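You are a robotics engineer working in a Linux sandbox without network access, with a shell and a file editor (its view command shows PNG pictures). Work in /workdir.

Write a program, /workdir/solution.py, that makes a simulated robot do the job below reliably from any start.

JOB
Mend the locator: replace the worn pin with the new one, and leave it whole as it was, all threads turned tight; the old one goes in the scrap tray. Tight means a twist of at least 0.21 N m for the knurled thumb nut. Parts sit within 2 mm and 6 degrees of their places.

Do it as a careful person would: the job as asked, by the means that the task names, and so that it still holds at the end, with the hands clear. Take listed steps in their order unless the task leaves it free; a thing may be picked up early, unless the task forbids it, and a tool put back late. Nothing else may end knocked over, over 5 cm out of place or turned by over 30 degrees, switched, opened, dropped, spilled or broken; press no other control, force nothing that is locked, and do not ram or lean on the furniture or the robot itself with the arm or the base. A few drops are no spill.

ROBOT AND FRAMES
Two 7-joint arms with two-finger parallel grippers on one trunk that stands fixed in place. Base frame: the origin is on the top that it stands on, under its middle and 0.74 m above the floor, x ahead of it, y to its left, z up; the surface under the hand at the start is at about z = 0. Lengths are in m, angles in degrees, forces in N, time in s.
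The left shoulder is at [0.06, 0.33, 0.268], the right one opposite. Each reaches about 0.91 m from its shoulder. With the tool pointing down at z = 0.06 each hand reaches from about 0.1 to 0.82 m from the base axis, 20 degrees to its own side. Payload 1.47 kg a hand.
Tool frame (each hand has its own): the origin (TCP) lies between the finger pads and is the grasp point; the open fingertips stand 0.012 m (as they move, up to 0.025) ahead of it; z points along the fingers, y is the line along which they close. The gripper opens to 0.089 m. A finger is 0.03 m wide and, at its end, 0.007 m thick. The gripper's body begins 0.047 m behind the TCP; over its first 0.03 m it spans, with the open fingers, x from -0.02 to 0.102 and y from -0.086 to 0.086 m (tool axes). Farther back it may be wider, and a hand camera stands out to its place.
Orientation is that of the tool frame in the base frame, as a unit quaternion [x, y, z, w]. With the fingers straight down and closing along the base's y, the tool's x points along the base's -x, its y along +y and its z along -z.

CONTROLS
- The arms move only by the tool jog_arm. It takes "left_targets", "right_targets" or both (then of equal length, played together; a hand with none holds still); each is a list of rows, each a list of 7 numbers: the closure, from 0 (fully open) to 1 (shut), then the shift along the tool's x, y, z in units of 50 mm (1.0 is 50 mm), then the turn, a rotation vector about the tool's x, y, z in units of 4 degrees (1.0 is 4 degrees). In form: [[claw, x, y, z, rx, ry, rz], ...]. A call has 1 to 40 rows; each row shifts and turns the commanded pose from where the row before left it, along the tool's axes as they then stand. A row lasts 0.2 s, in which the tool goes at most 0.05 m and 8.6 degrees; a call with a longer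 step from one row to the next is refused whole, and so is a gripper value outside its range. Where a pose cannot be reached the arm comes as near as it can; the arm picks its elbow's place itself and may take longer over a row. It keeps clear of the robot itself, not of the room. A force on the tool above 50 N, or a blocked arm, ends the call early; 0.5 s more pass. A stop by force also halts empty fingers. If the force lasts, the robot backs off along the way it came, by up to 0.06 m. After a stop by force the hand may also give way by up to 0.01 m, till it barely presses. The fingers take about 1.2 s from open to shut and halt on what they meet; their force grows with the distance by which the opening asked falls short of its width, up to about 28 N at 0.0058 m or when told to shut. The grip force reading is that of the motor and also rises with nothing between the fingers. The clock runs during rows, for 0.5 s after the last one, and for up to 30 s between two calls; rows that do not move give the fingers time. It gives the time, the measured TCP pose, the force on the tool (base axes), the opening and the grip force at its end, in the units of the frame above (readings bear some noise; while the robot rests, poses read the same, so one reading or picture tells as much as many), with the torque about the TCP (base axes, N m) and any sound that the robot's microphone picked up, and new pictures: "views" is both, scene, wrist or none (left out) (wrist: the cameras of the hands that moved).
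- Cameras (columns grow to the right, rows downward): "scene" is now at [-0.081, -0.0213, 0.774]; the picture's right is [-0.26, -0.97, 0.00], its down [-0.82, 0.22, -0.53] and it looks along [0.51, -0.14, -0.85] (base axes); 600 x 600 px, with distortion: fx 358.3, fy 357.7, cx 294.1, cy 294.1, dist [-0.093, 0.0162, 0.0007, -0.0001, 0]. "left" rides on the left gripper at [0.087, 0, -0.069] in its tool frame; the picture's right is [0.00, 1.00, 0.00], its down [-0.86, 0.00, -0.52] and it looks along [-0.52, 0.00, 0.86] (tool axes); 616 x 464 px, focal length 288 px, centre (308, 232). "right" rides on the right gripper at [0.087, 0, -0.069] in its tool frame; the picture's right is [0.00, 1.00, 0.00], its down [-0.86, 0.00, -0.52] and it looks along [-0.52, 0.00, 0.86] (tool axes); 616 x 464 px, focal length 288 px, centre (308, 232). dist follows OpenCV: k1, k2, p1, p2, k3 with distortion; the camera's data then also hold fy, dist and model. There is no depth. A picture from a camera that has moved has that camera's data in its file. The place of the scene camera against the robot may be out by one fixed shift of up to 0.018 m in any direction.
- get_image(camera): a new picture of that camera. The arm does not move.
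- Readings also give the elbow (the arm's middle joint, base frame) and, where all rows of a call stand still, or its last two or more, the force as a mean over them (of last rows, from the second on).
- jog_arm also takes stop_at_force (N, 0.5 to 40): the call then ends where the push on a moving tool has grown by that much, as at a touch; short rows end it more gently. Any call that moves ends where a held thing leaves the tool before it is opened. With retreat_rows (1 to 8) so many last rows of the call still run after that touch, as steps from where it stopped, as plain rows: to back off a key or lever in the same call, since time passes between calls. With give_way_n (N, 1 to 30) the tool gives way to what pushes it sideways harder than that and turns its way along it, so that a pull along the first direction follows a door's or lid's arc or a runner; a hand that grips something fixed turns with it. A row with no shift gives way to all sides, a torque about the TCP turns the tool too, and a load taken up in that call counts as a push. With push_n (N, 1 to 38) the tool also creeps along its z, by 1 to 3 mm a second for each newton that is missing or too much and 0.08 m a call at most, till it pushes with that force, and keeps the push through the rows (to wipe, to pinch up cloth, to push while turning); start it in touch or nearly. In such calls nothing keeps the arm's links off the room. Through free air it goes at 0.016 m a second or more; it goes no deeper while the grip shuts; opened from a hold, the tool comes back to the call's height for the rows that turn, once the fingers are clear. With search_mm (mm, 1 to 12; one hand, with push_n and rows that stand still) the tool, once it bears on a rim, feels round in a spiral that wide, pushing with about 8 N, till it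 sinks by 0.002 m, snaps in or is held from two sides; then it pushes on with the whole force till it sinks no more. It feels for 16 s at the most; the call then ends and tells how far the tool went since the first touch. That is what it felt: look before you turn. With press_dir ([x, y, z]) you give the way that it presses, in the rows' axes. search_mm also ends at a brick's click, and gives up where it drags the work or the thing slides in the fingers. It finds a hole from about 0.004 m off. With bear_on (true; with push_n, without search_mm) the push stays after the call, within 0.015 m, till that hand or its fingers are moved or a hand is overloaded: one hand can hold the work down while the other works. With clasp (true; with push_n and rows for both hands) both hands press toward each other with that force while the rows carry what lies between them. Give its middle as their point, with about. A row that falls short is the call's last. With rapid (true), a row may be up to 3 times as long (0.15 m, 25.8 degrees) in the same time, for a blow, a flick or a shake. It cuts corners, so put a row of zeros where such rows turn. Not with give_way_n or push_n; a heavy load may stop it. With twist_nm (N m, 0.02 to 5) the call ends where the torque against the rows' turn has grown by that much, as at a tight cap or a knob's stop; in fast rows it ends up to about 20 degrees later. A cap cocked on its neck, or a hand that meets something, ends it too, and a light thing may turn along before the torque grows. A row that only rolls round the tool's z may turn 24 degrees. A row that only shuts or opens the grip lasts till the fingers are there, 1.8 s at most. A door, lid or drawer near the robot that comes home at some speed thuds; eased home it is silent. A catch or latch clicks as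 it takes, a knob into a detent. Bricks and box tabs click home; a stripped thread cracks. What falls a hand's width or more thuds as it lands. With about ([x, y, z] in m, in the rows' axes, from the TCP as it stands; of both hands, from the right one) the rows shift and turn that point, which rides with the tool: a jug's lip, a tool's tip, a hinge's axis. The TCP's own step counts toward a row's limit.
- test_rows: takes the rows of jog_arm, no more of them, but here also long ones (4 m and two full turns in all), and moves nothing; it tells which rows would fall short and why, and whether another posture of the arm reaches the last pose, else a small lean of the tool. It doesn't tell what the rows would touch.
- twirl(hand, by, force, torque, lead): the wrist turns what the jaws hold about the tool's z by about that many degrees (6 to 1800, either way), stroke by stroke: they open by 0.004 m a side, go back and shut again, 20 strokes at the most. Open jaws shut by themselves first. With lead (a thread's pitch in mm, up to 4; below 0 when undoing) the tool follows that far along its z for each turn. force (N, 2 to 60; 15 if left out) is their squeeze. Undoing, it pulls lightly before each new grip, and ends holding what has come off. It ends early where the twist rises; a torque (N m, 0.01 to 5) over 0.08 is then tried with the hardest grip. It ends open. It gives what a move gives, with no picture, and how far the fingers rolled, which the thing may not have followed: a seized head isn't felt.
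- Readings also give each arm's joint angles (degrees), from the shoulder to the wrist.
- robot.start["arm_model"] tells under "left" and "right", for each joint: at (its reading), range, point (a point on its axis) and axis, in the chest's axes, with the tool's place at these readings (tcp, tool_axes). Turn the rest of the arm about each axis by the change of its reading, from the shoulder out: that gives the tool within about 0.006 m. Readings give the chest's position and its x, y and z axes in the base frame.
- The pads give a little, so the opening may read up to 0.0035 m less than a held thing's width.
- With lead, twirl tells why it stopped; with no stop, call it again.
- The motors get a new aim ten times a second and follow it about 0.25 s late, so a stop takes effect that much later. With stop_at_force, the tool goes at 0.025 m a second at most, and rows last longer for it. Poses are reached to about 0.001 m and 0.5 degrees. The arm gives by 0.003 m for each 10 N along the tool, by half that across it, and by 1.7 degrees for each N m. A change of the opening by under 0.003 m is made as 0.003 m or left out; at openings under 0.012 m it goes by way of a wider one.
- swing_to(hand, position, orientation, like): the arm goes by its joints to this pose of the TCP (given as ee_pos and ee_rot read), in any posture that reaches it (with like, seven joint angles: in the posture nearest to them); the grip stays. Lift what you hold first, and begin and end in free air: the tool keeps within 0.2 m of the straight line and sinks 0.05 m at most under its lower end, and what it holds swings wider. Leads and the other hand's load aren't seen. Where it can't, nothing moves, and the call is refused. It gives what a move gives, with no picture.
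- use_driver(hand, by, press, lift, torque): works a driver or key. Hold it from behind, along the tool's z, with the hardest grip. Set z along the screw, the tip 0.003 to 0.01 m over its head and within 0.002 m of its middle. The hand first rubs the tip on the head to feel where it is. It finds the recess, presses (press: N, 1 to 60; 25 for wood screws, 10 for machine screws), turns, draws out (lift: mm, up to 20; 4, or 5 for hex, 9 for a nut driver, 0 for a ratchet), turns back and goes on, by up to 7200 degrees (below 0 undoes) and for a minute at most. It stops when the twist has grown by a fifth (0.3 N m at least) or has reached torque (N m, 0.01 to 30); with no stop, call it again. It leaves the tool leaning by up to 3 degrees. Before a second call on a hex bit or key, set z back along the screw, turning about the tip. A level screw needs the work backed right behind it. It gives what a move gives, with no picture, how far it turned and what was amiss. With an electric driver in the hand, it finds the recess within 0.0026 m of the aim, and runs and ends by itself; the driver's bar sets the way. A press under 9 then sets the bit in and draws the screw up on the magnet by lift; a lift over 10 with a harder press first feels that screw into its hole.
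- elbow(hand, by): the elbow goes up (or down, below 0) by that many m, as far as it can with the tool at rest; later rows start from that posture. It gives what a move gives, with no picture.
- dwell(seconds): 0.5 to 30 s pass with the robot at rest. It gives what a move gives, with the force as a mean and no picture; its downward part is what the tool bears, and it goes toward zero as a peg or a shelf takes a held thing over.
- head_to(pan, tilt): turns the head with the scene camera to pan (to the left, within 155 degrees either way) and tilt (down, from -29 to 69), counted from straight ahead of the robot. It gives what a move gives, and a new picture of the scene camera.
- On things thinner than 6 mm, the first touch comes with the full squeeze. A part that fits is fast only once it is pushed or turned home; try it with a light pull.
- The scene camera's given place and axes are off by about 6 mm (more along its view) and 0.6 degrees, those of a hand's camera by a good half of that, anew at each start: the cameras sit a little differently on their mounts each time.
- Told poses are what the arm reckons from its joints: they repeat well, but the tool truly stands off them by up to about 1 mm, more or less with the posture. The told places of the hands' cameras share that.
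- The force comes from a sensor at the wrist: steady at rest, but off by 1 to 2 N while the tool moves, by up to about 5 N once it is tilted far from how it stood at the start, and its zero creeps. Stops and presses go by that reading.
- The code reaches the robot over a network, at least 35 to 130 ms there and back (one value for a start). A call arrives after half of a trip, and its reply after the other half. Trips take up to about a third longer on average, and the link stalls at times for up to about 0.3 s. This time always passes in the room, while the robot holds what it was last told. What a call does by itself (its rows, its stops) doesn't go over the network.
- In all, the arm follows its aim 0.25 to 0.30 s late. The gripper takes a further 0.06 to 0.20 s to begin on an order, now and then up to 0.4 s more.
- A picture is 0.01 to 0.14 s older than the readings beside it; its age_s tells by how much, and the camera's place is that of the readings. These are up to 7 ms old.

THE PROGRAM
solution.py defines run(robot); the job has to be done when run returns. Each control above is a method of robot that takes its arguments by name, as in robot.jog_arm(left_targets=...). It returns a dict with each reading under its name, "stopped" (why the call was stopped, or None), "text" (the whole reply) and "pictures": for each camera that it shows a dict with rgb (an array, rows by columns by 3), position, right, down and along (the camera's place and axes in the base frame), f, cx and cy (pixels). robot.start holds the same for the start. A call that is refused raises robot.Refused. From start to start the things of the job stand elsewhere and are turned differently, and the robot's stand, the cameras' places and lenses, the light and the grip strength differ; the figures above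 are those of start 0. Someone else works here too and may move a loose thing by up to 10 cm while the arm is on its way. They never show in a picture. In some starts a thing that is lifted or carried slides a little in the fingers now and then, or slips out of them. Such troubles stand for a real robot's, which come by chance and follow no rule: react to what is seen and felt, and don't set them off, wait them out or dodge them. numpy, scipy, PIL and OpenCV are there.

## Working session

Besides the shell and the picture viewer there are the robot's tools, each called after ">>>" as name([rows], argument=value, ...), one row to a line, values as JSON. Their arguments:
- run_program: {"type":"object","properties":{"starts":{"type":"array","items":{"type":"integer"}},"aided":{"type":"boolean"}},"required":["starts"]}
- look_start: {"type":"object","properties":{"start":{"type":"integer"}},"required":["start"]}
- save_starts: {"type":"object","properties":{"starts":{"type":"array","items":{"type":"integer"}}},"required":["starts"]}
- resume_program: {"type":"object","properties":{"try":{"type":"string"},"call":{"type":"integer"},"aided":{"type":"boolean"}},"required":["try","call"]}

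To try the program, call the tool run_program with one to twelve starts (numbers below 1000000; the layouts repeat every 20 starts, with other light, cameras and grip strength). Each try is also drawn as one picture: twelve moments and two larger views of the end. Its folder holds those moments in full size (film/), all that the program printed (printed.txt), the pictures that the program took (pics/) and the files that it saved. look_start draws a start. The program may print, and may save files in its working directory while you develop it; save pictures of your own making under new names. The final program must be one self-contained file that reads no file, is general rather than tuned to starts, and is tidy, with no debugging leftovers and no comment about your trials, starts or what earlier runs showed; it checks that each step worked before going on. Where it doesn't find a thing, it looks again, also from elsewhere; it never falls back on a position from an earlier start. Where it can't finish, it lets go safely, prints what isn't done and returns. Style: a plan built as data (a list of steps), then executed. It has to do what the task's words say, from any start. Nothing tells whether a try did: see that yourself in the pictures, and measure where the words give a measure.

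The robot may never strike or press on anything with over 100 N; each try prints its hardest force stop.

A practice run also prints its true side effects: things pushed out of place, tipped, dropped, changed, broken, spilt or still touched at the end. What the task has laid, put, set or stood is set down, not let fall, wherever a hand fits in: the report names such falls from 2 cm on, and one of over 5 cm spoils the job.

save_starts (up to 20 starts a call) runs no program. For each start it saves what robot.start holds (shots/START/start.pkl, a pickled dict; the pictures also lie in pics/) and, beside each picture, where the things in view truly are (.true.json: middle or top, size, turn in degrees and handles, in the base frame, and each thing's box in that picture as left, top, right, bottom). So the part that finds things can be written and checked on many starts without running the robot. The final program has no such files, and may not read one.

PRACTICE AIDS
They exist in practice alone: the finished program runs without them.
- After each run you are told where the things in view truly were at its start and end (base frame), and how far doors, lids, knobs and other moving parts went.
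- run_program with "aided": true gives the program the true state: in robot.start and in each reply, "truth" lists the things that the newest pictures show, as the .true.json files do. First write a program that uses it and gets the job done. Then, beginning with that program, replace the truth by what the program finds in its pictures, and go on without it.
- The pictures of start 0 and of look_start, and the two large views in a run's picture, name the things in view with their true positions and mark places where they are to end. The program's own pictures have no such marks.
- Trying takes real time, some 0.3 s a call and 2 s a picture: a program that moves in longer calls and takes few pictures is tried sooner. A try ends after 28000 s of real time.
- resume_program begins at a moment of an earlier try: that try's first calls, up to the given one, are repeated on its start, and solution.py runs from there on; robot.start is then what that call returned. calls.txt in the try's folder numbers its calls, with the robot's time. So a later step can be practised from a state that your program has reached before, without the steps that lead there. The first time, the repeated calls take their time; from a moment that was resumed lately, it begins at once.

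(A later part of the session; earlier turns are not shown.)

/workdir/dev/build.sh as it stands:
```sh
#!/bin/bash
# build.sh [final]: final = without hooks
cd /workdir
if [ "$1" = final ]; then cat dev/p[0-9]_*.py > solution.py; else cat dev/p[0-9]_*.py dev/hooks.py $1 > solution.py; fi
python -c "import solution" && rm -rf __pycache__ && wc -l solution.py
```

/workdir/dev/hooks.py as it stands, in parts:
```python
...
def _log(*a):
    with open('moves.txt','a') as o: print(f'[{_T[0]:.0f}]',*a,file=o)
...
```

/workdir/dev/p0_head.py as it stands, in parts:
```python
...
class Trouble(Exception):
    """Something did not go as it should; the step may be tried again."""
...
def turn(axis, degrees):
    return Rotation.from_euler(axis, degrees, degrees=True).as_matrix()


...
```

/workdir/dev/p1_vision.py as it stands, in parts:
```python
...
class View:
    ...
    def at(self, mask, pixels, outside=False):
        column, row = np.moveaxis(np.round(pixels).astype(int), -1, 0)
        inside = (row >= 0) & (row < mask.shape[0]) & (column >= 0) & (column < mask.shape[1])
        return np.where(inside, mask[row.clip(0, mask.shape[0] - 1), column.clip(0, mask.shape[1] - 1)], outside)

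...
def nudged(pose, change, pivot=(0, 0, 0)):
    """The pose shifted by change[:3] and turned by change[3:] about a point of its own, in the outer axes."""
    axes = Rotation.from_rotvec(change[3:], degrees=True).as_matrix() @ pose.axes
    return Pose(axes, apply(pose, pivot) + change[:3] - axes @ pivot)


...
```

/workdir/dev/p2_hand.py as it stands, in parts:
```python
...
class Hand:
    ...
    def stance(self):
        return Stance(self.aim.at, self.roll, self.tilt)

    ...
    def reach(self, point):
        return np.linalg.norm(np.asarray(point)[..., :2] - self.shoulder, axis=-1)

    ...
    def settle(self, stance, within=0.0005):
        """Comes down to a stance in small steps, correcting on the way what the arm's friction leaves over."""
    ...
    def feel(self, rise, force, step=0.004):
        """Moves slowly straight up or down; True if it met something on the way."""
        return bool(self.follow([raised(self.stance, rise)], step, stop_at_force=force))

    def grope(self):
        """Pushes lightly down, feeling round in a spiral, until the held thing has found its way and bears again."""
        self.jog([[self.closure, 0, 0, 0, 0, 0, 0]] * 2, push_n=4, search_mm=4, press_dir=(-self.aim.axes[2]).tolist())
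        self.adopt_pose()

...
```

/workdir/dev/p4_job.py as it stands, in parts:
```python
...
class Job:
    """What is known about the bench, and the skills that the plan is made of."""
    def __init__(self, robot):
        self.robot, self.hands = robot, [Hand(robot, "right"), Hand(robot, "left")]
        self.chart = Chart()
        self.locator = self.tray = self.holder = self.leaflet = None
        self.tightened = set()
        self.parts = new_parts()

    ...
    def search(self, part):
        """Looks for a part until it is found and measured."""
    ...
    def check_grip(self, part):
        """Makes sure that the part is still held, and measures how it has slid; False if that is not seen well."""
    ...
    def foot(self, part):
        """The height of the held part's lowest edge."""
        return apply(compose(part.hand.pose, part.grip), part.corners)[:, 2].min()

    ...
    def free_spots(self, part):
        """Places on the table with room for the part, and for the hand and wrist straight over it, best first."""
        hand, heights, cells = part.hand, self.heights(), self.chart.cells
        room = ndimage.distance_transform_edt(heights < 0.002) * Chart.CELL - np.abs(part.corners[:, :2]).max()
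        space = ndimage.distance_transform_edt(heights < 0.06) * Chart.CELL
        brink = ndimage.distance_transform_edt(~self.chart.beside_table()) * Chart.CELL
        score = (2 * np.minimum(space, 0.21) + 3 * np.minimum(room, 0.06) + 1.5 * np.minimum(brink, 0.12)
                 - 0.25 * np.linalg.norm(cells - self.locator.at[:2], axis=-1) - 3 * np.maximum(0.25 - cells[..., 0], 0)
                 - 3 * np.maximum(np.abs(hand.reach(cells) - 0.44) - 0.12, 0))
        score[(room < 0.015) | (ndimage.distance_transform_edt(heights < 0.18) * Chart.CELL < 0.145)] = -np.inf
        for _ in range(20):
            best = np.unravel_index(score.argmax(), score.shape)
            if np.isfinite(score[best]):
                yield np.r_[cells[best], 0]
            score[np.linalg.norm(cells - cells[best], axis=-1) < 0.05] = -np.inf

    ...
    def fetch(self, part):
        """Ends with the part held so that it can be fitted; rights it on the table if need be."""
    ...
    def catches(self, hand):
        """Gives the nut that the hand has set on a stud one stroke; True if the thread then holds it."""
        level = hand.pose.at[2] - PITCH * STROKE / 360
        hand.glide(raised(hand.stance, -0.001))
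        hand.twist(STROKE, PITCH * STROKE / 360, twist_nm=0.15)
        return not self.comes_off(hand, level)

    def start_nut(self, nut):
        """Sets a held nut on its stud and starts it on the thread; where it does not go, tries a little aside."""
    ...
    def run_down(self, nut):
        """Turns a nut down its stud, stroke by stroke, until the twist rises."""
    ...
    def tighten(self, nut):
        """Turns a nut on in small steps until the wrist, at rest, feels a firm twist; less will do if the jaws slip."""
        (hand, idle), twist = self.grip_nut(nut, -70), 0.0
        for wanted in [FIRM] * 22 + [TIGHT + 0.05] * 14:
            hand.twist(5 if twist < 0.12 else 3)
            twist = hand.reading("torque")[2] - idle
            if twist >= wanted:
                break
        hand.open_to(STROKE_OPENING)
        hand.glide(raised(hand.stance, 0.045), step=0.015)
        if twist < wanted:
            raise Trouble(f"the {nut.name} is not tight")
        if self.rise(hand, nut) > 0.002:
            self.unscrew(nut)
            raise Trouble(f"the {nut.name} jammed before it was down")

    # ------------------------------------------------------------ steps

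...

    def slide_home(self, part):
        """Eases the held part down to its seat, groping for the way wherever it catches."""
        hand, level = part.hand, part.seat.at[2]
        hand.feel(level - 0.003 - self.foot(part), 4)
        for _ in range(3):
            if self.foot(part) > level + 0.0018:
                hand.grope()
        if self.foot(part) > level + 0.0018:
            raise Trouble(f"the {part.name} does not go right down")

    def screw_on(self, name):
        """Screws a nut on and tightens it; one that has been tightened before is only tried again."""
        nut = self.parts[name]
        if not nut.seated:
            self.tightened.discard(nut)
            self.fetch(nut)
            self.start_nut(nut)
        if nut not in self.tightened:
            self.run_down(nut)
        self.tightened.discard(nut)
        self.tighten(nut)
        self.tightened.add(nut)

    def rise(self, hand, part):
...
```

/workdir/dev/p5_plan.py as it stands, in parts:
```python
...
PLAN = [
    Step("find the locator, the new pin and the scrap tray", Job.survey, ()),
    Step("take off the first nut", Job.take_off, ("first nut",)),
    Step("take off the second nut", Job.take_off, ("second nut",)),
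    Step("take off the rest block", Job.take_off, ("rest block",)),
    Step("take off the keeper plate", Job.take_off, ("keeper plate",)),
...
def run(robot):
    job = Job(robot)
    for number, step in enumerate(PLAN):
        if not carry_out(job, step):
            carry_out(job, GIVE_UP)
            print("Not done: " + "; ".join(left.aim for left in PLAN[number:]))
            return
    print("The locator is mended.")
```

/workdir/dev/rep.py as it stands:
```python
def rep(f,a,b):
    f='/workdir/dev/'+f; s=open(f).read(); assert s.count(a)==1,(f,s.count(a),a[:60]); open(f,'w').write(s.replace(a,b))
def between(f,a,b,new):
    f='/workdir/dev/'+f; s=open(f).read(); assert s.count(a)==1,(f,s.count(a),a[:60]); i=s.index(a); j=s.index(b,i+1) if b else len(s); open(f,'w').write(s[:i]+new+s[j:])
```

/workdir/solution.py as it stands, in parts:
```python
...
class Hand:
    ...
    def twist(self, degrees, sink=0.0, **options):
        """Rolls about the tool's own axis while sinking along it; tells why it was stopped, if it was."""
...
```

```bash
cd /workdir; cat > dev/summ.py <<'E'
# per-run summary: twists, grips, troubles
import sys,re,glob
for d in sorted(sum((glob.glob(f'/workdir/runs/{a}*') for a in sys.argv[1:]),[])):
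    L=open(d+'/moves.txt').read().splitlines(); tw=[]; idle=None; last=None; takes=[]; F=0
    for i,l in enumerate(L):
        m=re.search(r'^\S+ (\S*) ([lr]) \(([^)]*)\) r(\S+) t(\S+) F\(([^)]*)\) T(\S+)',l)
        if not m: continue
        F=max(F,max(abs(float(x)) for x in m[6].split()))
        if m[1].startswith('settle<grip_nut<tighten'): idle=float(m[7])
        if m[1].startswith('twist<tighten'): last=float(m[7])
        if m[1].startswith('open_to<tighten'): tw.append(round(last-idle,2))
        if m[1].startswith('open_to<take<'): takes.append(m[2]+str(round(float(m[5]))))
    print(d.split('/')[-1],'twists',tw,'takes',' '.join(takes),'Fmax',F)
E
python dev/summ.py 049; grep -n -B8 -A6 "fell short" runs/049_start5014/moves.txt | cut -c1-190
```

```text
049_start5012 twists [0.39, 0.34, 0.4] takes r0 r0 r-30 r0 r0 r0 r0 r0 Fmax 10.7
049_start5013 twists [0.38, 0.34, 0.37] takes r0 r0 r-30 l0 r0 r0 r0 r0 Fmax 9.0
049_start5014 twists [0.48, 0.38, 0.36] takes r0 r0 r-30 r0 r0 r0 r0 r0 Fmax 8.5
049_start5015 twists [0.34, 0.41, 0.34] takes r0 r0 r-30 r0 r0 r0 r0 r0 Fmax 9.5
339-[554] grope<slide_home<put_on r (284.2 1.1 147.1) r96.2 t-4.0 F(5.4 0.1 -2.6) T1.49 w45.1 q(28 -6 29 136 -1 51 -26)  
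340-[555] open_to<let_go<put_on r (284.3 0.8 147.2) r96.5 t-3.9 F(-0.2 -0.1 0.8) T0.00 w58.4 q(28 -6 29 136 -1 51 -26)  
341-[556] let_go<put_on r (282.9 1.8 184.4) r98.6 t-4.2 F(-0.3 -0.2 0.6) T0.01 w58.4 q(28 -9 28 132 2 59 -27)  
342-[556] VIEW 49 rise<check_seat<put_on
343-[556] SEAT rest block rise0.4 sh0.71 
344-[556] ===== screw on the first nut calls 316
345-[559] open_to<approach<take r (282.8 1.8 184.0) r98.6 t-4.2 F(-0.2 -0.2 0.8) T0.01 w48.3 q(28 -8 28 132 2 59 -27)  
346-[563] travel<approach<take r (368.3 -330.7 59.3) r107.4 t-0.1 F(-0.2 0.1 0.8) T0.01 w48.3 q(6 -11 -7 162 -3 30 -71)  
347:[563] TROUBLE the right arm fell short of its aim
348-[564] feel<recover r (368.3 -330.8 59.3) r107.4 t-0.1 F(-0.3 0.2 0.8) T0.01 w48.3 q(6 -11 -7 162 -3 29 -71)  
349-[567] unwind<park<make_way r (367.0 -329.8 400.7) r107.2 t0.0 F(0.0 0.5 1.0) T0.01 w47.9 q(7 -31 -5 117 -2 94 -70)  
350-[572] travel<approach<take r (382.4 -326.1 58.3) r149.9 t-0.0 F(-0.3 0.1 1.0) T0.02 w48.3 q(20 -9 -21 159 -6 30 -25)  
351-[572] VIEW 50 approach<take<fetch
352-[572] CONFIRM first nut True ov0.96 sh1.00 d(0.0 0.3 0.0) (383.5 -326.6 0.0) yaw-70.0 up(0.00 0.00 1.00) 
353-[574] settle<take<fetch r (382.4 -326.3 58.5) r149.9 t-0.0 F(-0.4 -0.1 0.6) T0.02 w48.3 q(20 -9 -21 159 -6 30 -25)  
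```

```bash
cd /workdir; sed -n 322,341p runs/049_start5014/moves.txt | cut -c1-190; grep -h "grope" runs/049*/moves.txt runs/04[0-2]*/moves.txt runs/03[6-9]*/moves.txt | cut -c1-150 | head -40
```

```text
[484] settle<take<fetch r (300.3 -542.6 54.4) r90.3 t0.2 F(-0.3 -0.1 0.6) T0.01 w61.6 q(-6 -9 -38 159 -12 29 -123)  
[486] feel<take<fetch r (300.6 -542.3 26.2) r90.4 t0.2 F(-0.4 -0.4 0.3) T0.00 w61.6 q(-3 -2 -39 159 -2 22 -129)  
[487] settle<take<fetch r (300.4 -542.3 26.1) r90.4 t0.2 F(-0.4 -0.2 0.7) T0.00 w61.6 q(-3 -2 -39 159 -2 22 -129)  
[489] open_to<take<fetch r (300.5 -542.3 26.1) r90.3 t0.2 F(-0.5 -0.5 0.5) T0.02 w42.0 q(-3 -2 -39 160 -3 22 -129)  
[490] feel<take<fetch r (300.4 -542.5 43.7) r90.3 t0.2 F(-0.4 -0.5 -5.6) T-0.01 w42.0 q(-4 -7 -39 159 -9 26 -125)  
[490] VIEW 47 check_grip<take<fetch
[490] HELD rest block 0.91 d(0.2 0.0 -0.3) hold(0.2 0.0 17.8) lean-0.0 
[495] travel<hover_over_seat<put_on r (286.0 0.6 207.0) r90.3 t0.2 F(0.1 0.0 -5.0) T0.01 w42.0 q(29 -13 26 133 7 59 -40)  
[495] VIEW 48 check_grip<insist_on_grip<put_on
[495] HELD rest block 0.95 d(0.0 0.0 0.0) hold(0.2 0.0 17.8) lean-0.0 
[496] settle<put_on r (285.6 0.0 203.5) r90.3 t0.1 F(-0.1 -0.5 -5.4) T0.01 w42.0 q(29 -13 26 134 7 58 -40)  
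[497] settle<put_on r (285.9 0.1 200.9) r89.8 t0.1 F(-0.1 -0.3 -5.1) T0.00 w42.0 q(29 -13 26 134 7 58 -40)  
[498] settle<put_on r (285.2 -1.3 198.2) r89.8 t0.1 F(-0.1 -0.2 -5.2) T0.00 w42.0 q(29 -13 26 134 7 57 -40)  
[499] settle<put_on r (285.0 -0.2 197.3) r90.3 t-0.4 F(-0.2 -0.2 -5.3) T0.00 w42.0 q(29 -12 26 134 6 58 -39)  
[502] feel<slide_home<put_on r (285.2 -0.2 147.7) r90.3 t-0.4 F(-0.2 -0.3 -5.1) T0.00 w42.0 q(28 -8 27 139 4 49 -37) stopped in row 15 (right hand):  
[520] grope<slide_home<put_on r (284.8 1.2 147.1) r90.8 t-0.7 F(0.5 -1.3 0.2) T0.10 w42.0 q(29 -7 27 138 4 49 -36)  
[537] grope<slide_home<put_on r (284.4 1.2 149.1) r92.0 t-3.8 F(0.0 -1.8 1.1) T1.32 w42.3 q(28 -6 28 136 -0 52 -31)  
[554] grope<slide_home<put_on r (284.2 1.1 147.1) r96.2 t-4.0 F(5.4 0.1 -2.6) T1.49 w45.1 q(28 -6 29 136 -1 51 -26)  
[555] open_to<let_go<put_on r (284.3 0.8 147.2) r96.5 t-3.9 F(-0.2 -0.1 0.8) T0.00 w58.4 q(28 -6 29 136 -1 51 -26)  
[556] let_go<put_on r (282.9 1.8 184.4) r98.6 t-4.2 F(-0.3 -0.2 0.6) T0.01 w58.4 q(28 -9 28 132 2 59 -27)  
[520] grope<slide_home<put_on r (284.8 1.2 147.1) r90.8 t-0.7 F(0.5 -1.3 0.2) T0.10 w42.0 q(29 -7 27 138 4 49 -36)  
[537] grope<slide_home<put_on r (284.4 1.2 149.1) r92.0 t-3.8 F(0.0 -1.8 1.1) T1.32 w42.3 q(28 -6 28 136 -0 52 -31)  
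[554] grope<slide_home<put_on r (284.2 1.1 147.1) r96.2 t-4.0 F(5.4 0.1 -2.6) T1.49 w45.1 q(28 -6 29 136 -1 51 -26)  
[561] grope<slide_home<put_on r (284.1 -2.2 142.7) r90.1 t0.1 F(2.3 2.1 -6.6) T-0.10 w42.0 q(58 -7 -2 140 -1 47 -34)  
[473] grope<slide_home<put_on l (335.8 52.3 150.7) r-89.8 t0.6 F(0.2 -1.9 -0.8) T0.02 w15.1 q(65 -9 -20 140 -3 49 -43) stopped in row 2 (left hand): i
[505] grope<slide_home<put_on r (284.7 150.2 129.3) r90.5 t-0.1 F(0.7 -0.4 -0.9) T0.00 w49.9 q(94 21 -32 111 13 52 -34) stopped in row 2 (right hand):
[612] grope<slide_home<put_on r (285.4 152.9 146.8) r90.8 t-1.4 F(1.1 -10.5 2.3) T0.17 w42.1 q(43 19 25 108 -10 56 -17)  
[479] grope<slide_home<put_on r (285.0 0.0 129.3) r90.4 t0.3 F(0.2 -0.2 -1.5) T0.03 w50.0 q(43 -5 12 140 2 45 -36) stopped in row 2 (right hand): i 
[526] grope<slide_home<put_on r (285.3 1.9 142.8) r90.3 t-1.0 F(1.6 -4.3 -1.6) T-0.01 w42.0 q(38 -6 18 138 2 48 -35)  
[486] grope<slide_home<put_on r (334.4 100.8 129.0) r89.8 t0.4 F(0.9 -0.2 -1.8) T0.04 w50.0 q(10 22 51 116 -21 52 -18) stopped in row 2 (right hand): 
[534] grope<slide_home<put_on r (334.1 102.2 142.4) r89.9 t-0.0 F(8.0 -7.5 -0.9) T0.19 w42.0 q(8 22 54 114 -22 54 -17)  
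[501] grope<slide_home<put_on r (334.8 49.7 129.7) r89.8 t0.4 F(0.5 -0.1 -2.1) T0.00 w50.0 q(-9 17 65 125 -19 49 -22) stopped in row 2 (right hand): i
[539] grope<slide_home<put_on r (334.5 50.0 141.8) r90.3 t-0.2 F(3.2 2.1 -6.0) T0.07 w42.0 q(-56 -20 107 124 24 53 -53) stopped in row 2 (right hand):
[474] grope<slide_home<put_on r (284.6 150.6 128.8) r89.6 t-1.0 F(-0.3 1.3 -2.3) T0.02 w49.9 q(-59 -38 114 108 39 62 -51) stopped in row 2 (right hand
[506] grope<slide_home<put_on r (284.8 151.4 143.0) r89.6 t-1.2 F(0.5 0.1 -5.4) T-0.03 w41.8 q(-58 -38 111 106 39 65 -52) stopped in row 2 (right hand
[463] grope<slide_home<put_on r (234.1 -0.3 148.9) r90.0 t0.2 F(-0.2 1.3 0.4) T0.01 w15.6 q(43 -13 19 144 5 48 -31)  
[512] grope<slide_home<put_on r (234.4 -0.2 129.0) r89.4 t1.1 F(0.0 3.9 0.9) T0.00 w50.0 q(44 -11 19 146 5 43 -33)  
[548] grope<slide_home<put_on r (235.4 3.6 163.1) r90.0 t1.1 F(-2.2 -0.4 3.6) T0.00 w15.6 q(45 -14 17 143 6 50 -32) stopped in row 2 (right hand): t 
[478] grope<slide_home<put_on r (284.2 0.0 148.6) r90.2 t0.2 F(-1.0 -0.9 4.7) T0.00 w15.7 q(82 -8 -25 139 -6 48 -30)  
[454] grope<slide_home<put_on r (285.7 1.2 151.1) r91.0 t0.8 F(-2.0 1.4 -2.2) T0.01 w15.2 q(38 -8 18 139 4 48 -36)  
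[485] grope<slide_home<put_on r (284.6 -0.4 129.2) r89.8 t-0.4 F(-0.2 0.3 -1.8) T0.02 w50.2 q(35 -5 21 140 2 45 -36) stopped in row 2 (right hand): i 
[516] grope<slide_home<put_on r (285.3 0.6 142.7) r90.1 t-0.4 F(-0.3 0.5 -5.1) T0.01 w41.9 q(33 -7 23 139 3 48 -36) stopped in row 2 (right hand): i 
[554] grope<slide_home<put_on r (336.2 99.8 128.6) r90.2 t0.3 F(0.8 0.4 -1.7) T0.01 w50.0 q(-65 -30 116 115 33 56 -55) stopped in row 2 (right hand): 
[589] grope<slide_home<put_on r (335.4 99.5 142.0) r90.3 t0.2 F(2.4 2.5 -5.3) T0.09 w42.0 q(-62 -29 113 114 32 58 -55) stopped in row 2 (right hand): 
[747] grope<slide_home<put_on r (212.4 151.0 144.5) r0.6 t-48.8 F(0.9 -0.3 1.4) T0.07 w14.7 q(129 20 -42 122 -47 53 -58) stopped in row 2 (right hand)
[853] grope<slide_home<put_on r (234.6 150.4 142.4) r89.9 t-0.9 F(0.3 -0.1 -4.2) T0.02 w42.0 q(105 17 -37 114 12 54 -29) stopped in row 2 (right hand)
[561] grope<slide_home<put_on r (285.3 -52.7 127.8) r88.7 t0.8 F(-0.5 3.3 -0.2) T0.01 w50.1 q(53 -13 -2 149 0 44 -41)  
[655] grope<slide_home<put_on r (284.2 -51.2 142.5) r89.8 t0.6 F(1.1 0.3 -5.2) T-0.05 w42.0 q(36 -16 15 148 5 46 -43) stopped in row 2 (right hand): i
[714] grope<slide_home<put_on r (334.5 99.6 128.6) r90.5 t0.2 F(0.0 -0.1 -2.1) T-0.01 w50.0 q(38 15 20 117 -7 49 -27) stopped in row 2 (right hand): i
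[749] grope<slide_home<put_on r (334.7 100.1 142.5) r90.8 t0.5 F(1.0 2.2 -5.4) T0.03 w42.2 q(36 14 23 116 -7 51 -27) stopped in row 2 (right hand): i 
[726] grope<slide_home<put_on r (285.2 149.1 141.5) r90.6 t-0.3 F(-1.5 1.4 1.4) T-0.04 w42.0 q(39 19 28 110 -11 54 -17)  
[460] grope<slide_home<put_on r (284.7 -49.2 149.0) r89.8 t1.3 F(0.2 0.5 -1.8) T0.02 w15.7 q(42 -16 10 148 4 47 -42)  
[526] grope<slide_home<put_on r (335.3 49.3 142.5) r89.4 t1.1 F(1.2 -0.6 -5.2) T-0.04 w42.0 q(-12 14 68 125 -16 50 -25) stopped in row 2 (right hand):
[519] grope<slide_home<put_on r (235.2 151.2 128.5) r89.5 t-1.0 F(0.4 0.3 -1.5) T0.00 w50.0 q(89 16 -20 115 7 51 -25) stopped in row 2 (right hand): i
[502] grope<slide_home<put_on r (234.6 149.7 128.9) r89.8 t-0.4 F(0.4 -0.2 -2.0) T-0.01 w49.9 q(77 15 -8 116 2 50 -22) stopped in row 2 (right hand): 
[518] grope<slide_home<put_on r (284.8 -51.5 142.1) r89.7 t0.1 F(1.2 1.9 -5.3) T0.00 w42.2 q(83 -17 -31 147 -12 48 -30) stopped in row 2 (right hand):
[479] grope<slide_home<put_on r (235.0 -50.3 148.9) r89.7 t0.8 F(-0.6 0.9 -0.4) T-0.02 w15.5 q(43 -22 15 152 8 49 -38)  
[511] grope<slide_home<put_on r (235.0 -49.4 129.2) r89.5 t-0.3 F(0.3 0.3 -2.1) T-0.01 w50.0 q(40 -19 18 153 8 46 -39) stopped in row 2 (right hand): 
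[556] grope<slide_home<put_on r (235.1 -49.5 142.8) r89.0 t-0.3 F(0.9 1.4 -5.9) T-0.19 w42.2 q(41 -21 17 152 8 49 -39) stopped in row 2 (right hand): 
[668] grope<start_nut<screw_on r (333.9 141.3 166.8) r-19.3 t-0.4 F(-0.4 1.9 0.3) T0.00 w26.0 q(36 19 26 105 -10 58 -133) stopped in row 2 (right hand
```

```bash
cd /workdir; python - <<'E'
exec(open('dev/rep.py').read())
between('p4_job.py','    def slide_home(self, part):','    def screw_on','''    def is_down(self, part):
        """Whether the held part has reached its seat; where it seems not to have, it may have slid in the fingers."""
        limit = part.seat.at[2] + 0.0018
        return self.foot(part) < limit or self.check_grip(part) and self.foot(part) < limit

    def slide_home(self, part):
        """Eases the held part down to its seat, groping for the way wherever it catches."""
        part.hand.feel(part.seat.at[2] - 0.003 - self.foot(part), 4)
        for _ in range(3):
            if self.is_down(part):
                return
            part.hand.grope()
        if not self.is_down(part):
            raise Trouble(f"the {part.name} does not go right down")

''')
rep('p4_job.py','np.abs(hand.reach(cells) - 0.44) - 0.12','np.abs(hand.reach(cells) - 0.45) - 0.11')
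E
cat > dev/slid.py <<'E'

# ======== DEV: pretends that the part sits 5 mm higher in the fingers than it does (as after an unseen slide), or aims aside
_MODE=[None]
def _slide(j,part,_s=Job.slide_home):
    R=np.random.default_rng(int(abs(j.tray.at[:2].sum())*1e7)%100000+len(part.name)); mode=R.choice(['slid','aside'])
    _log('MODE',part.name,mode)
    if mode=='slid': part.grip=nudged(part.grip,[0,0,-R.uniform(.003,.007),0,0,0])
    else:
        d=.002*turn('z',R.uniform(0,360))[:,0]; part.hand.settle(part.hand.stance._replace(at=part.hand.aim.at+d))
    return _s(j,part)
Job.slide_home=_slide
PLAN[9:]=PLAN[-1:]
E
dev/build.sh dev/slid.py
```

```text
1774 solution.py
```

>>> run_program(starts=[5016,5017,5018,5019], aided=true)

```text
start 5016: the program ran to its end; ended at 527 s after 326 calls; force stops 0; side effects: none; picture: runs/050_start5016/film.png
truly, at the start (base frame, m): new pin middle [0.39, 0.25, 0.053], turned -90.0 degrees; blue keeper plate middle [0.335, 0.05, 0.11], turned -90.0 degrees; black rest block middle [0.335, 0.05, 0.127], turned -90.0 degrees; knurled thumb nut middle [0.335, 0.092, 0.141], turned -90.0 degrees; knurled thumb nut middle [0.335, 0.008, 0.141], turned -90.0 degrees; worn pin middle [0.335, 0.05, 0.124], turned -90.0 degrees; loc scrap top [0.317, -0.174, 0.004], turned -58.0 degrees; scrap tray middle [0.317, -0.174, 0.018], turned -58.0 degrees; leaflet middle [0.625, 0.019, 0.133], turned -89.0 degrees
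truly, at the end (base frame, m): new pin middle [0.335, 0.05, 0.124], turned -89.0 degrees; blue keeper plate middle [0.335, 0.05, 0.11], turned -90.0 degrees; black rest block middle [0.335, 0.05, 0.127], turned -90.0 degrees; knurled thumb nut middle [0.372, -0.474, 0.009], turned 104.0 degrees; knurled thumb nut middle [0.398, -0.387, 0.009], turned -127.0 degrees; worn pin middle [0.314, -0.176, 0.013], turned 51.0 degrees; loc scrap top [0.317, -0.174, 0.004], turned -58.0 degrees
The locator is mended.

start 5017: the program ran to its end; ended at 526 s after 327 calls; force stops 0; side effects: none; picture: runs/050_start5017/film.png
truly, at the start (base frame, m): new pin middle [0.34, 0.2, 0.053], turned -90.0 degrees; blue keeper plate middle [0.285, 0.0, 0.11], turned -90.0 degrees; black rest block middle [0.285, 0.0, 0.127], turned -90.0 degrees; knurled thumb nut middle [0.285, 0.042, 0.141], turned -90.0 degrees; knurled thumb nut middle [0.285, -0.042, 0.141], turned -90.0 degrees; worn pin middle [0.285, 0.0, 0.124], turned -90.0 degrees; loc scrap top [0.342, -0.211, 0.004], turned -90.0 degrees; leaflet middle [0.578, -0.036, 0.133], turned -100.0 degrees; scrap tray middle [0.342, -0.211, 0.018], turned -90.0 degrees
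truly, at the end (base frame, m): new pin middle [0.285, 0.0, 0.124], turned -135.0 degrees; blue keeper plate middle [0.285, 0.0, 0.11], turned -90.0 degrees; black rest block middle [0.286, 0.0, 0.127], turned -90.0 degrees; knurled thumb nut middle [0.322, -0.543, 0.009], turned -134.0 degrees; knurled thumb nut middle [0.383, -0.438, 0.009], turned -96.0 degrees; worn pin middle [0.335, -0.21, 0.013], turned 13.0 degrees; loc scrap top [0.341, -0.21, 0.004], turned -90.0 degrees; scrap tray middle [0.341, -0.21, 0.018], turned -90.0 degrees
The locator is mended.

start 5018: the program ran to its end; ended at 545 s after 334 calls; force stops 0; side effects: none; picture: runs/050_start5018/film.png
truly, at the start (base frame, m): new pin middle [0.39, 0.25, 0.053], turned -90.0 degrees; blue keeper plate middle [0.335, 0.05, 0.11], turned -90.0 degrees; black rest block middle [0.335, 0.05, 0.127], turned -90.0 degrees; knurled thumb nut middle [0.335, 0.092, 0.141], turned -90.0 degrees; knurled thumb nut middle [0.335, 0.008, 0.141], turned -90.0 degrees; worn pin middle [0.335, 0.05, 0.124], turned -90.0 degrees; loc scrap top [0.298, -0.168, 0.004], turned -105.0 degrees; scrap tray middle [0.298, -0.168, 0.018], turned -105.0 degrees; leaflet middle [0.652, 0.165, 0.133], turned -89.0 degrees
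truly, at the end (base frame, m): new pin middle [0.335, 0.05, 0.124], turned -89.0 degrees; blue keeper plate middle [0.335, 0.05, 0.11], turned -90.0 degrees; black rest block middle [0.335, 0.049, 0.127], turned -90.0 degrees; knurled thumb nut middle [0.404, -0.327, 0.009], turned 105.0 degrees; knurled thumb nut middle [0.388, -0.287, 0.009], turned -126.0 degrees; worn pin middle [0.293, -0.169, 0.013], turned 27.0 degrees; loc scrap top [0.298, -0.168, 0.004], turned -105.0 degrees
The locator is mended.

start 5019: the program ran to its end; ended at 530 s after 329 calls; force stops 0; side effects: none; picture: runs/050_start5019/film.png
truly, at the start (base frame, m): new pin middle [0.34, 0.35, 0.053], turned -90.0 degrees; blue keeper plate middle [0.285, 0.15, 0.11], turned -90.0 degrees; black rest block middle [0.285, 0.15, 0.127], turned -90.0 degrees; knurled thumb nut middle [0.285, 0.192, 0.141], turned -90.0 degrees; knurled thumb nut middle [0.285, 0.108, 0.141], turned -90.0 degrees; worn pin middle [0.285, 0.15, 0.124], turned -90.0 degrees; loc scrap top [0.257, -0.088, 0.004], turned -118.0 degrees; leaflet middle [0.56, 0.095, 0.133], turned -91.0 degrees; scrap tray middle [0.257, -0.088, 0.018], turned -118.0 degrees
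truly, at the end (base frame, m): new pin middle [0.285, 0.15, 0.124], turned -120.0 degrees; blue keeper plate middle [0.285, 0.149, 0.11], turned -90.0 degrees; black rest block middle [0.286, 0.15, 0.127], turned -90.0 degrees; knurled thumb nut middle [0.393, -0.392, 0.009], turned -137.0 degrees; worn pin middle [0.258, -0.091, 0.013], turned 51.0 degrees
The locator is mended.
```

```bash
cd /workdir; for r in 5016 5017 5018 5019; do echo "## $r"; awk '/MODE/{p=1} /=====/{p=0} p' runs/050_start$r/moves.txt | grep -E "MODE|HELD|grope|SEAT|TROUBLE|feel" | sed 's/ q([^)]*)//; s/<slide_home<put_on//' | cut -c1-130; done
```

```text
## 5016
[447] MODE new pin slid
[450] feel l (335.1 49.6 149.4) r-89.8 t0.2 F(-0.5 0.7 0.6) T-0.01 w15.6 stopped in row 10 (left hand): t 
[450] HELD new pin 0.39 d(-0.0 0.0 5.8) hold(-0.6 0.0 10.5) lean0.4 ERR(0.1 0.2 -0.1) yaw-89.9 ttilt0
[453] SEAT new pin rise-0.7 sh0.68 ERR(-0.1 0.1 0.0) yaw0.1 ttilt0
[480] MODE keeper plate slid
[484] feel r (335.2 50.0 129.8) r90.2 t0.2 F(0.5 0.4 -2.3) T0.02 w50.1 stopped in row 19 (right hand):  
[484] HELD keeper plate 0.75 d(-0.1 0.0 4.3) hold(-0.6 0.0 20.6) lean0.4 ERR(0.2 -0.5 -0.9) yaw-0.1 ttilt0
[486] SEAT keeper plate rise-0.6 sh0.98 ERR(-0.1 0.2 0.0) yaw-0.3 ttilt0
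[506] MODE rest block aside
[510] feel r (336.0 51.1 168.6) r90.2 t0.4 F(0.3 0.3 -6.1) T0.03 w42.0 stopped in row 10 (right hand):  
[510] HELD rest block 0.83 d(-0.1 0.0 0.1) hold(-0.9 0.0 20.2) lean0.7 ERR(0.1 -0.6 -1.6) yaw-0.2 ttilt0
[520] grope r (334.6 49.0 142.8) r89.6 t0.8 F(0.9 0.8 -5.2) T0.01 w42.0 stopped in row 2 (right hand): i 
[523] SEAT rest block rise-0.2 sh0.79 ERR(-0.1 0.2 0.0) yaw-0.3 ttilt0
## 5017
[434] MODE new pin aside
[436] feel r (286.5 2.2 169.5) r90.3 t0.7 F(-0.9 0.8 0.2) T0.01 w15.5 stopped in row 5 (right hand): t 
[436] HELD new pin 0.50 d(-0.0 0.0 0.1) hold(-0.6 0.0 10.6) lean0.7 ERR(-0.5 -0.3 -0.1) yaw89.9 ttilt1
[441] grope r (285.1 2.0 149.5) r90.3 t-0.4 F(-0.1 0.4 0.2) T0.01 w15.5 stopped in row 2 (right hand): i 
[443] SEAT new pin rise-1.1 sh0.67 ERR(-0.4 0.3 0.0) yaw44.9 ttilt0
[467] MODE keeper plate aside
[470] feel r (283.1 0.5 166.7) r90.2 t0.1 F(-0.1 0.3 -2.2) T0.01 w50.0 stopped in row 10 (right hand):  
[470] HELD keeper plate 0.98 d(-0.0 0.0 0.0) hold(-0.7 0.0 19.1) lean0.2 ERR(0.1 -0.2 -0.4) yaw-0.1 ttilt0
[477] grope r (284.6 0.1 128.5) r90.2 t0.2 F(-0.4 0.4 -1.4) T0.01 w50.0 stopped in row 2 (right hand): i 
[480] SEAT keeper plate rise-0.3 sh0.99 ERR(-0.4 0.3 0.0) yaw-0.1 ttilt0
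[499] MODE rest block slid
[502] feel r (284.9 1.5 167.9) r90.2 t0.5 F(-0.4 0.4 -5.9) T0.01 w42.2 stopped in row 10 (right hand):  
[502] HELD rest block 0.87 d(0.0 0.0 5.7) hold(-0.8 0.0 18.6) lean0.3 ERR(-0.1 -0.2 -0.7) yaw0.0 ttilt0
[517] grope r (285.4 0.3 142.2) r90.2 t-0.2 F(-0.1 0.1 -5.3) T0.01 w42.2 stopped in row 2 (right hand): i 
[519] SEAT rest block rise0.5 sh0.59 ERR(-1.4 0.3 0.0) yaw-0.1 ttilt0
## 5018
[458] MODE new pin slid
[460] feel l (335.4 49.0 150.0) r-89.9 t0.2 F(0.3 -0.8 0.4) T0.01 w15.7 stopped in row 9 (left hand): th 
[460] HELD new pin 0.35 d(-0.0 0.0 6.9) hold(-0.4 0.0 11.1) lean0.3 ERR(0.5 0.4 -0.1) yaw-89.9 ttilt1
[466] grope l (334.1 49.6 149.8) r-90.2 t1.0 F(0.6 -0.3 0.7) T-0.01 w15.7 stopped in row 2 (left hand): it 
[466] HELD new pin 0.36 d(-0.1 0.0 7.0) hold(-0.5 0.0 11.3) lean0.4 ERR(0.7 -0.3 -0.5) yaw89.3 ttilt1
[469] SEAT new pin rise-0.2 sh0.66 ERR(0.4 -0.4 0.0) yaw-1.1 ttilt0
[497] MODE keeper plate slid
[500] feel r (334.8 51.3 145.1) r90.3 t0.6 F(-0.1 -0.2 -1.6) T0.00 w50.0 stopped in row 16 (right hand):  
[500] HELD keeper plate 0.81 d(-0.0 0.0 3.8) hold(-1.2 0.0 19.8) lean0.8 ERR(-0.2 -0.7 -0.7) yaw-0.2 ttilt0
[505] grope r (335.4 50.9 129.3) r89.7 t0.5 F(-0.1 -0.2 -1.3) T0.00 w50.0 stopped in row 2 (right hand): i 
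[507] SEAT keeper plate rise-0.6 sh1.00 ERR(0.1 0.1 0.0) yaw-0.1 ttilt0
[528] MODE rest block slid
[531] feel r (335.6 50.7 146.2) r89.8 t-0.1 F(0.0 -0.3 -5.5) T-0.01 w42.0 stopped in row 15 (right hand):  
[531] HELD rest block 0.52 d(0.4 0.0 4.8) hold(0.2 0.0 18.6) lean0.3 ERR(0.6 0.9 -0.4) yaw0.1 ttilt0
[538] grope r (335.6 49.4 142.5) r89.8 t0.0 F(0.2 1.1 -3.8) T0.01 w42.0 stopped in row 2 (right hand): i 
[540] SEAT rest block rise1.6 sh0.70 ERR(0.1 1.1 0.0) yaw-0.1 ttilt0
## 5019
[441] MODE new pin slid
[443] feel l (285.6 149.2 168.1) r-90.2 t0.2 F(-0.1 -0.1 -1.0) T-0.01 w15.2 stopped in row 5 (left hand): th 
[443] HELD new pin 0.69 d(-0.0 0.0 5.3) hold(0.2 0.0 10.5) lean0.7 ERR(-0.4 -0.9 0.6) yaw-89.7 ttilt1
[452] grope l (283.9 151.3 150.1) r-90.0 t0.6 F(0.4 -2.3 0.7) T-0.03 w15.2 stopped in row 2 (left hand): it 
[455] SEAT new pin rise-0.6 sh0.66 ERR(0.3 -0.4 0.0) yaw29.9 ttilt0
[482] MODE keeper plate aside
[486] feel r (285.7 149.9 154.4) r90.0 t-0.3 F(-0.9 0.2 -1.2) T0.01 w49.9 stopped in row 13 (right hand):  
[486] HELD keeper plate 0.87 d(0.1 0.0 0.1) hold(0.4 0.0 18.3) lean-0.5 ERR(-0.4 0.2 0.1) yaw0.1 ttilt0
[495] grope r (285.2 148.9 128.9) r90.0 t-0.2 F(0.8 2.0 -1.6) T-0.02 w49.9 stopped in row 2 (right hand): i 
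[497] SEAT keeper plate rise-0.1 sh0.99 ERR(0.0 0.8 0.0) yaw-0.1 ttilt0
[515] MODE rest block slid
[519] feel r (285.5 149.7 142.5) r90.0 t-0.2 F(0.1 1.5 -5.2) T-0.01 w41.9 stopped in row 16 (right hand):  
[519] HELD rest block 0.80 d(0.2 0.0 3.9) hold(0.2 0.0 17.5) lean-0.9 ERR(0.5 0.8 1.0) yaw0.1 ttilt0
[521] SEAT rest block rise-0.1 sh0.95 ERR(-1.0 -0.2 0.0) yaw-0.1 ttilt0
```

```bash
cd /workdir; python - <<'E'
exec(open('dev/rep.py').read())
rep('p4_job.py','        self.tightened = set()\n','        self.twists = {}\n')
rep('p4_job.py','''            self.tightened.discard(nut)
            self.fetch(nut)
            self.start_nut(nut)
        if nut not in self.tightened:
            self.run_down(nut)
        self.tightened.discard(nut)
        self.tighten(nut)
        self.tightened.add(nut)
''','''            self.twists.pop(name, None)
            self.fetch(nut)
            self.start_nut(nut)
        if not self.twists.pop(name, None):
            self.run_down(nut)
        self.twists[name] = self.tighten(nut)
''')
rep('p4_job.py','''        """Turns a nut on in small steps until the wrist, at rest, feels a firm twist; less will do if the jaws slip."""
''','''        """Turns a nut on in small steps until the wrist, at rest, feels a firm twist, and gives that twist.

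        If the jaws slip before it is firm, a safe margin over tight will do.
        """
''')
rep('p4_job.py','''            raise Trouble(f"the {nut.name} jammed before it was down")
''','''            raise Trouble(f"the {nut.name} jammed before it was down")
        return twist
''')
rep('p5_plan.py','''    print("The locator is mended.")''','''    print("The locator is mended: " + ", ".join(f"{name} at {twist:.2f} N m" for name, twist in job.twists.items()))''')
E
dev/build.sh final; python /tmp/lint.py; md5sum solution.py; dev/build.sh; cp dev/p[0-9]_*.py dev/bak_b/
```

```text
1662 solution.py
triple blank []
local unused at {'self'}
local unused cloud {'self'}
local unused confirm {'self'}
local unused resting_tilts {'self'}
local unused stance_for {'self'}
local unused foot {'self'}
local unused comes_off {'self'}
eefdd9a4aa9bbb8da2edffee2c971384  solution.py
1764 solution.py
```

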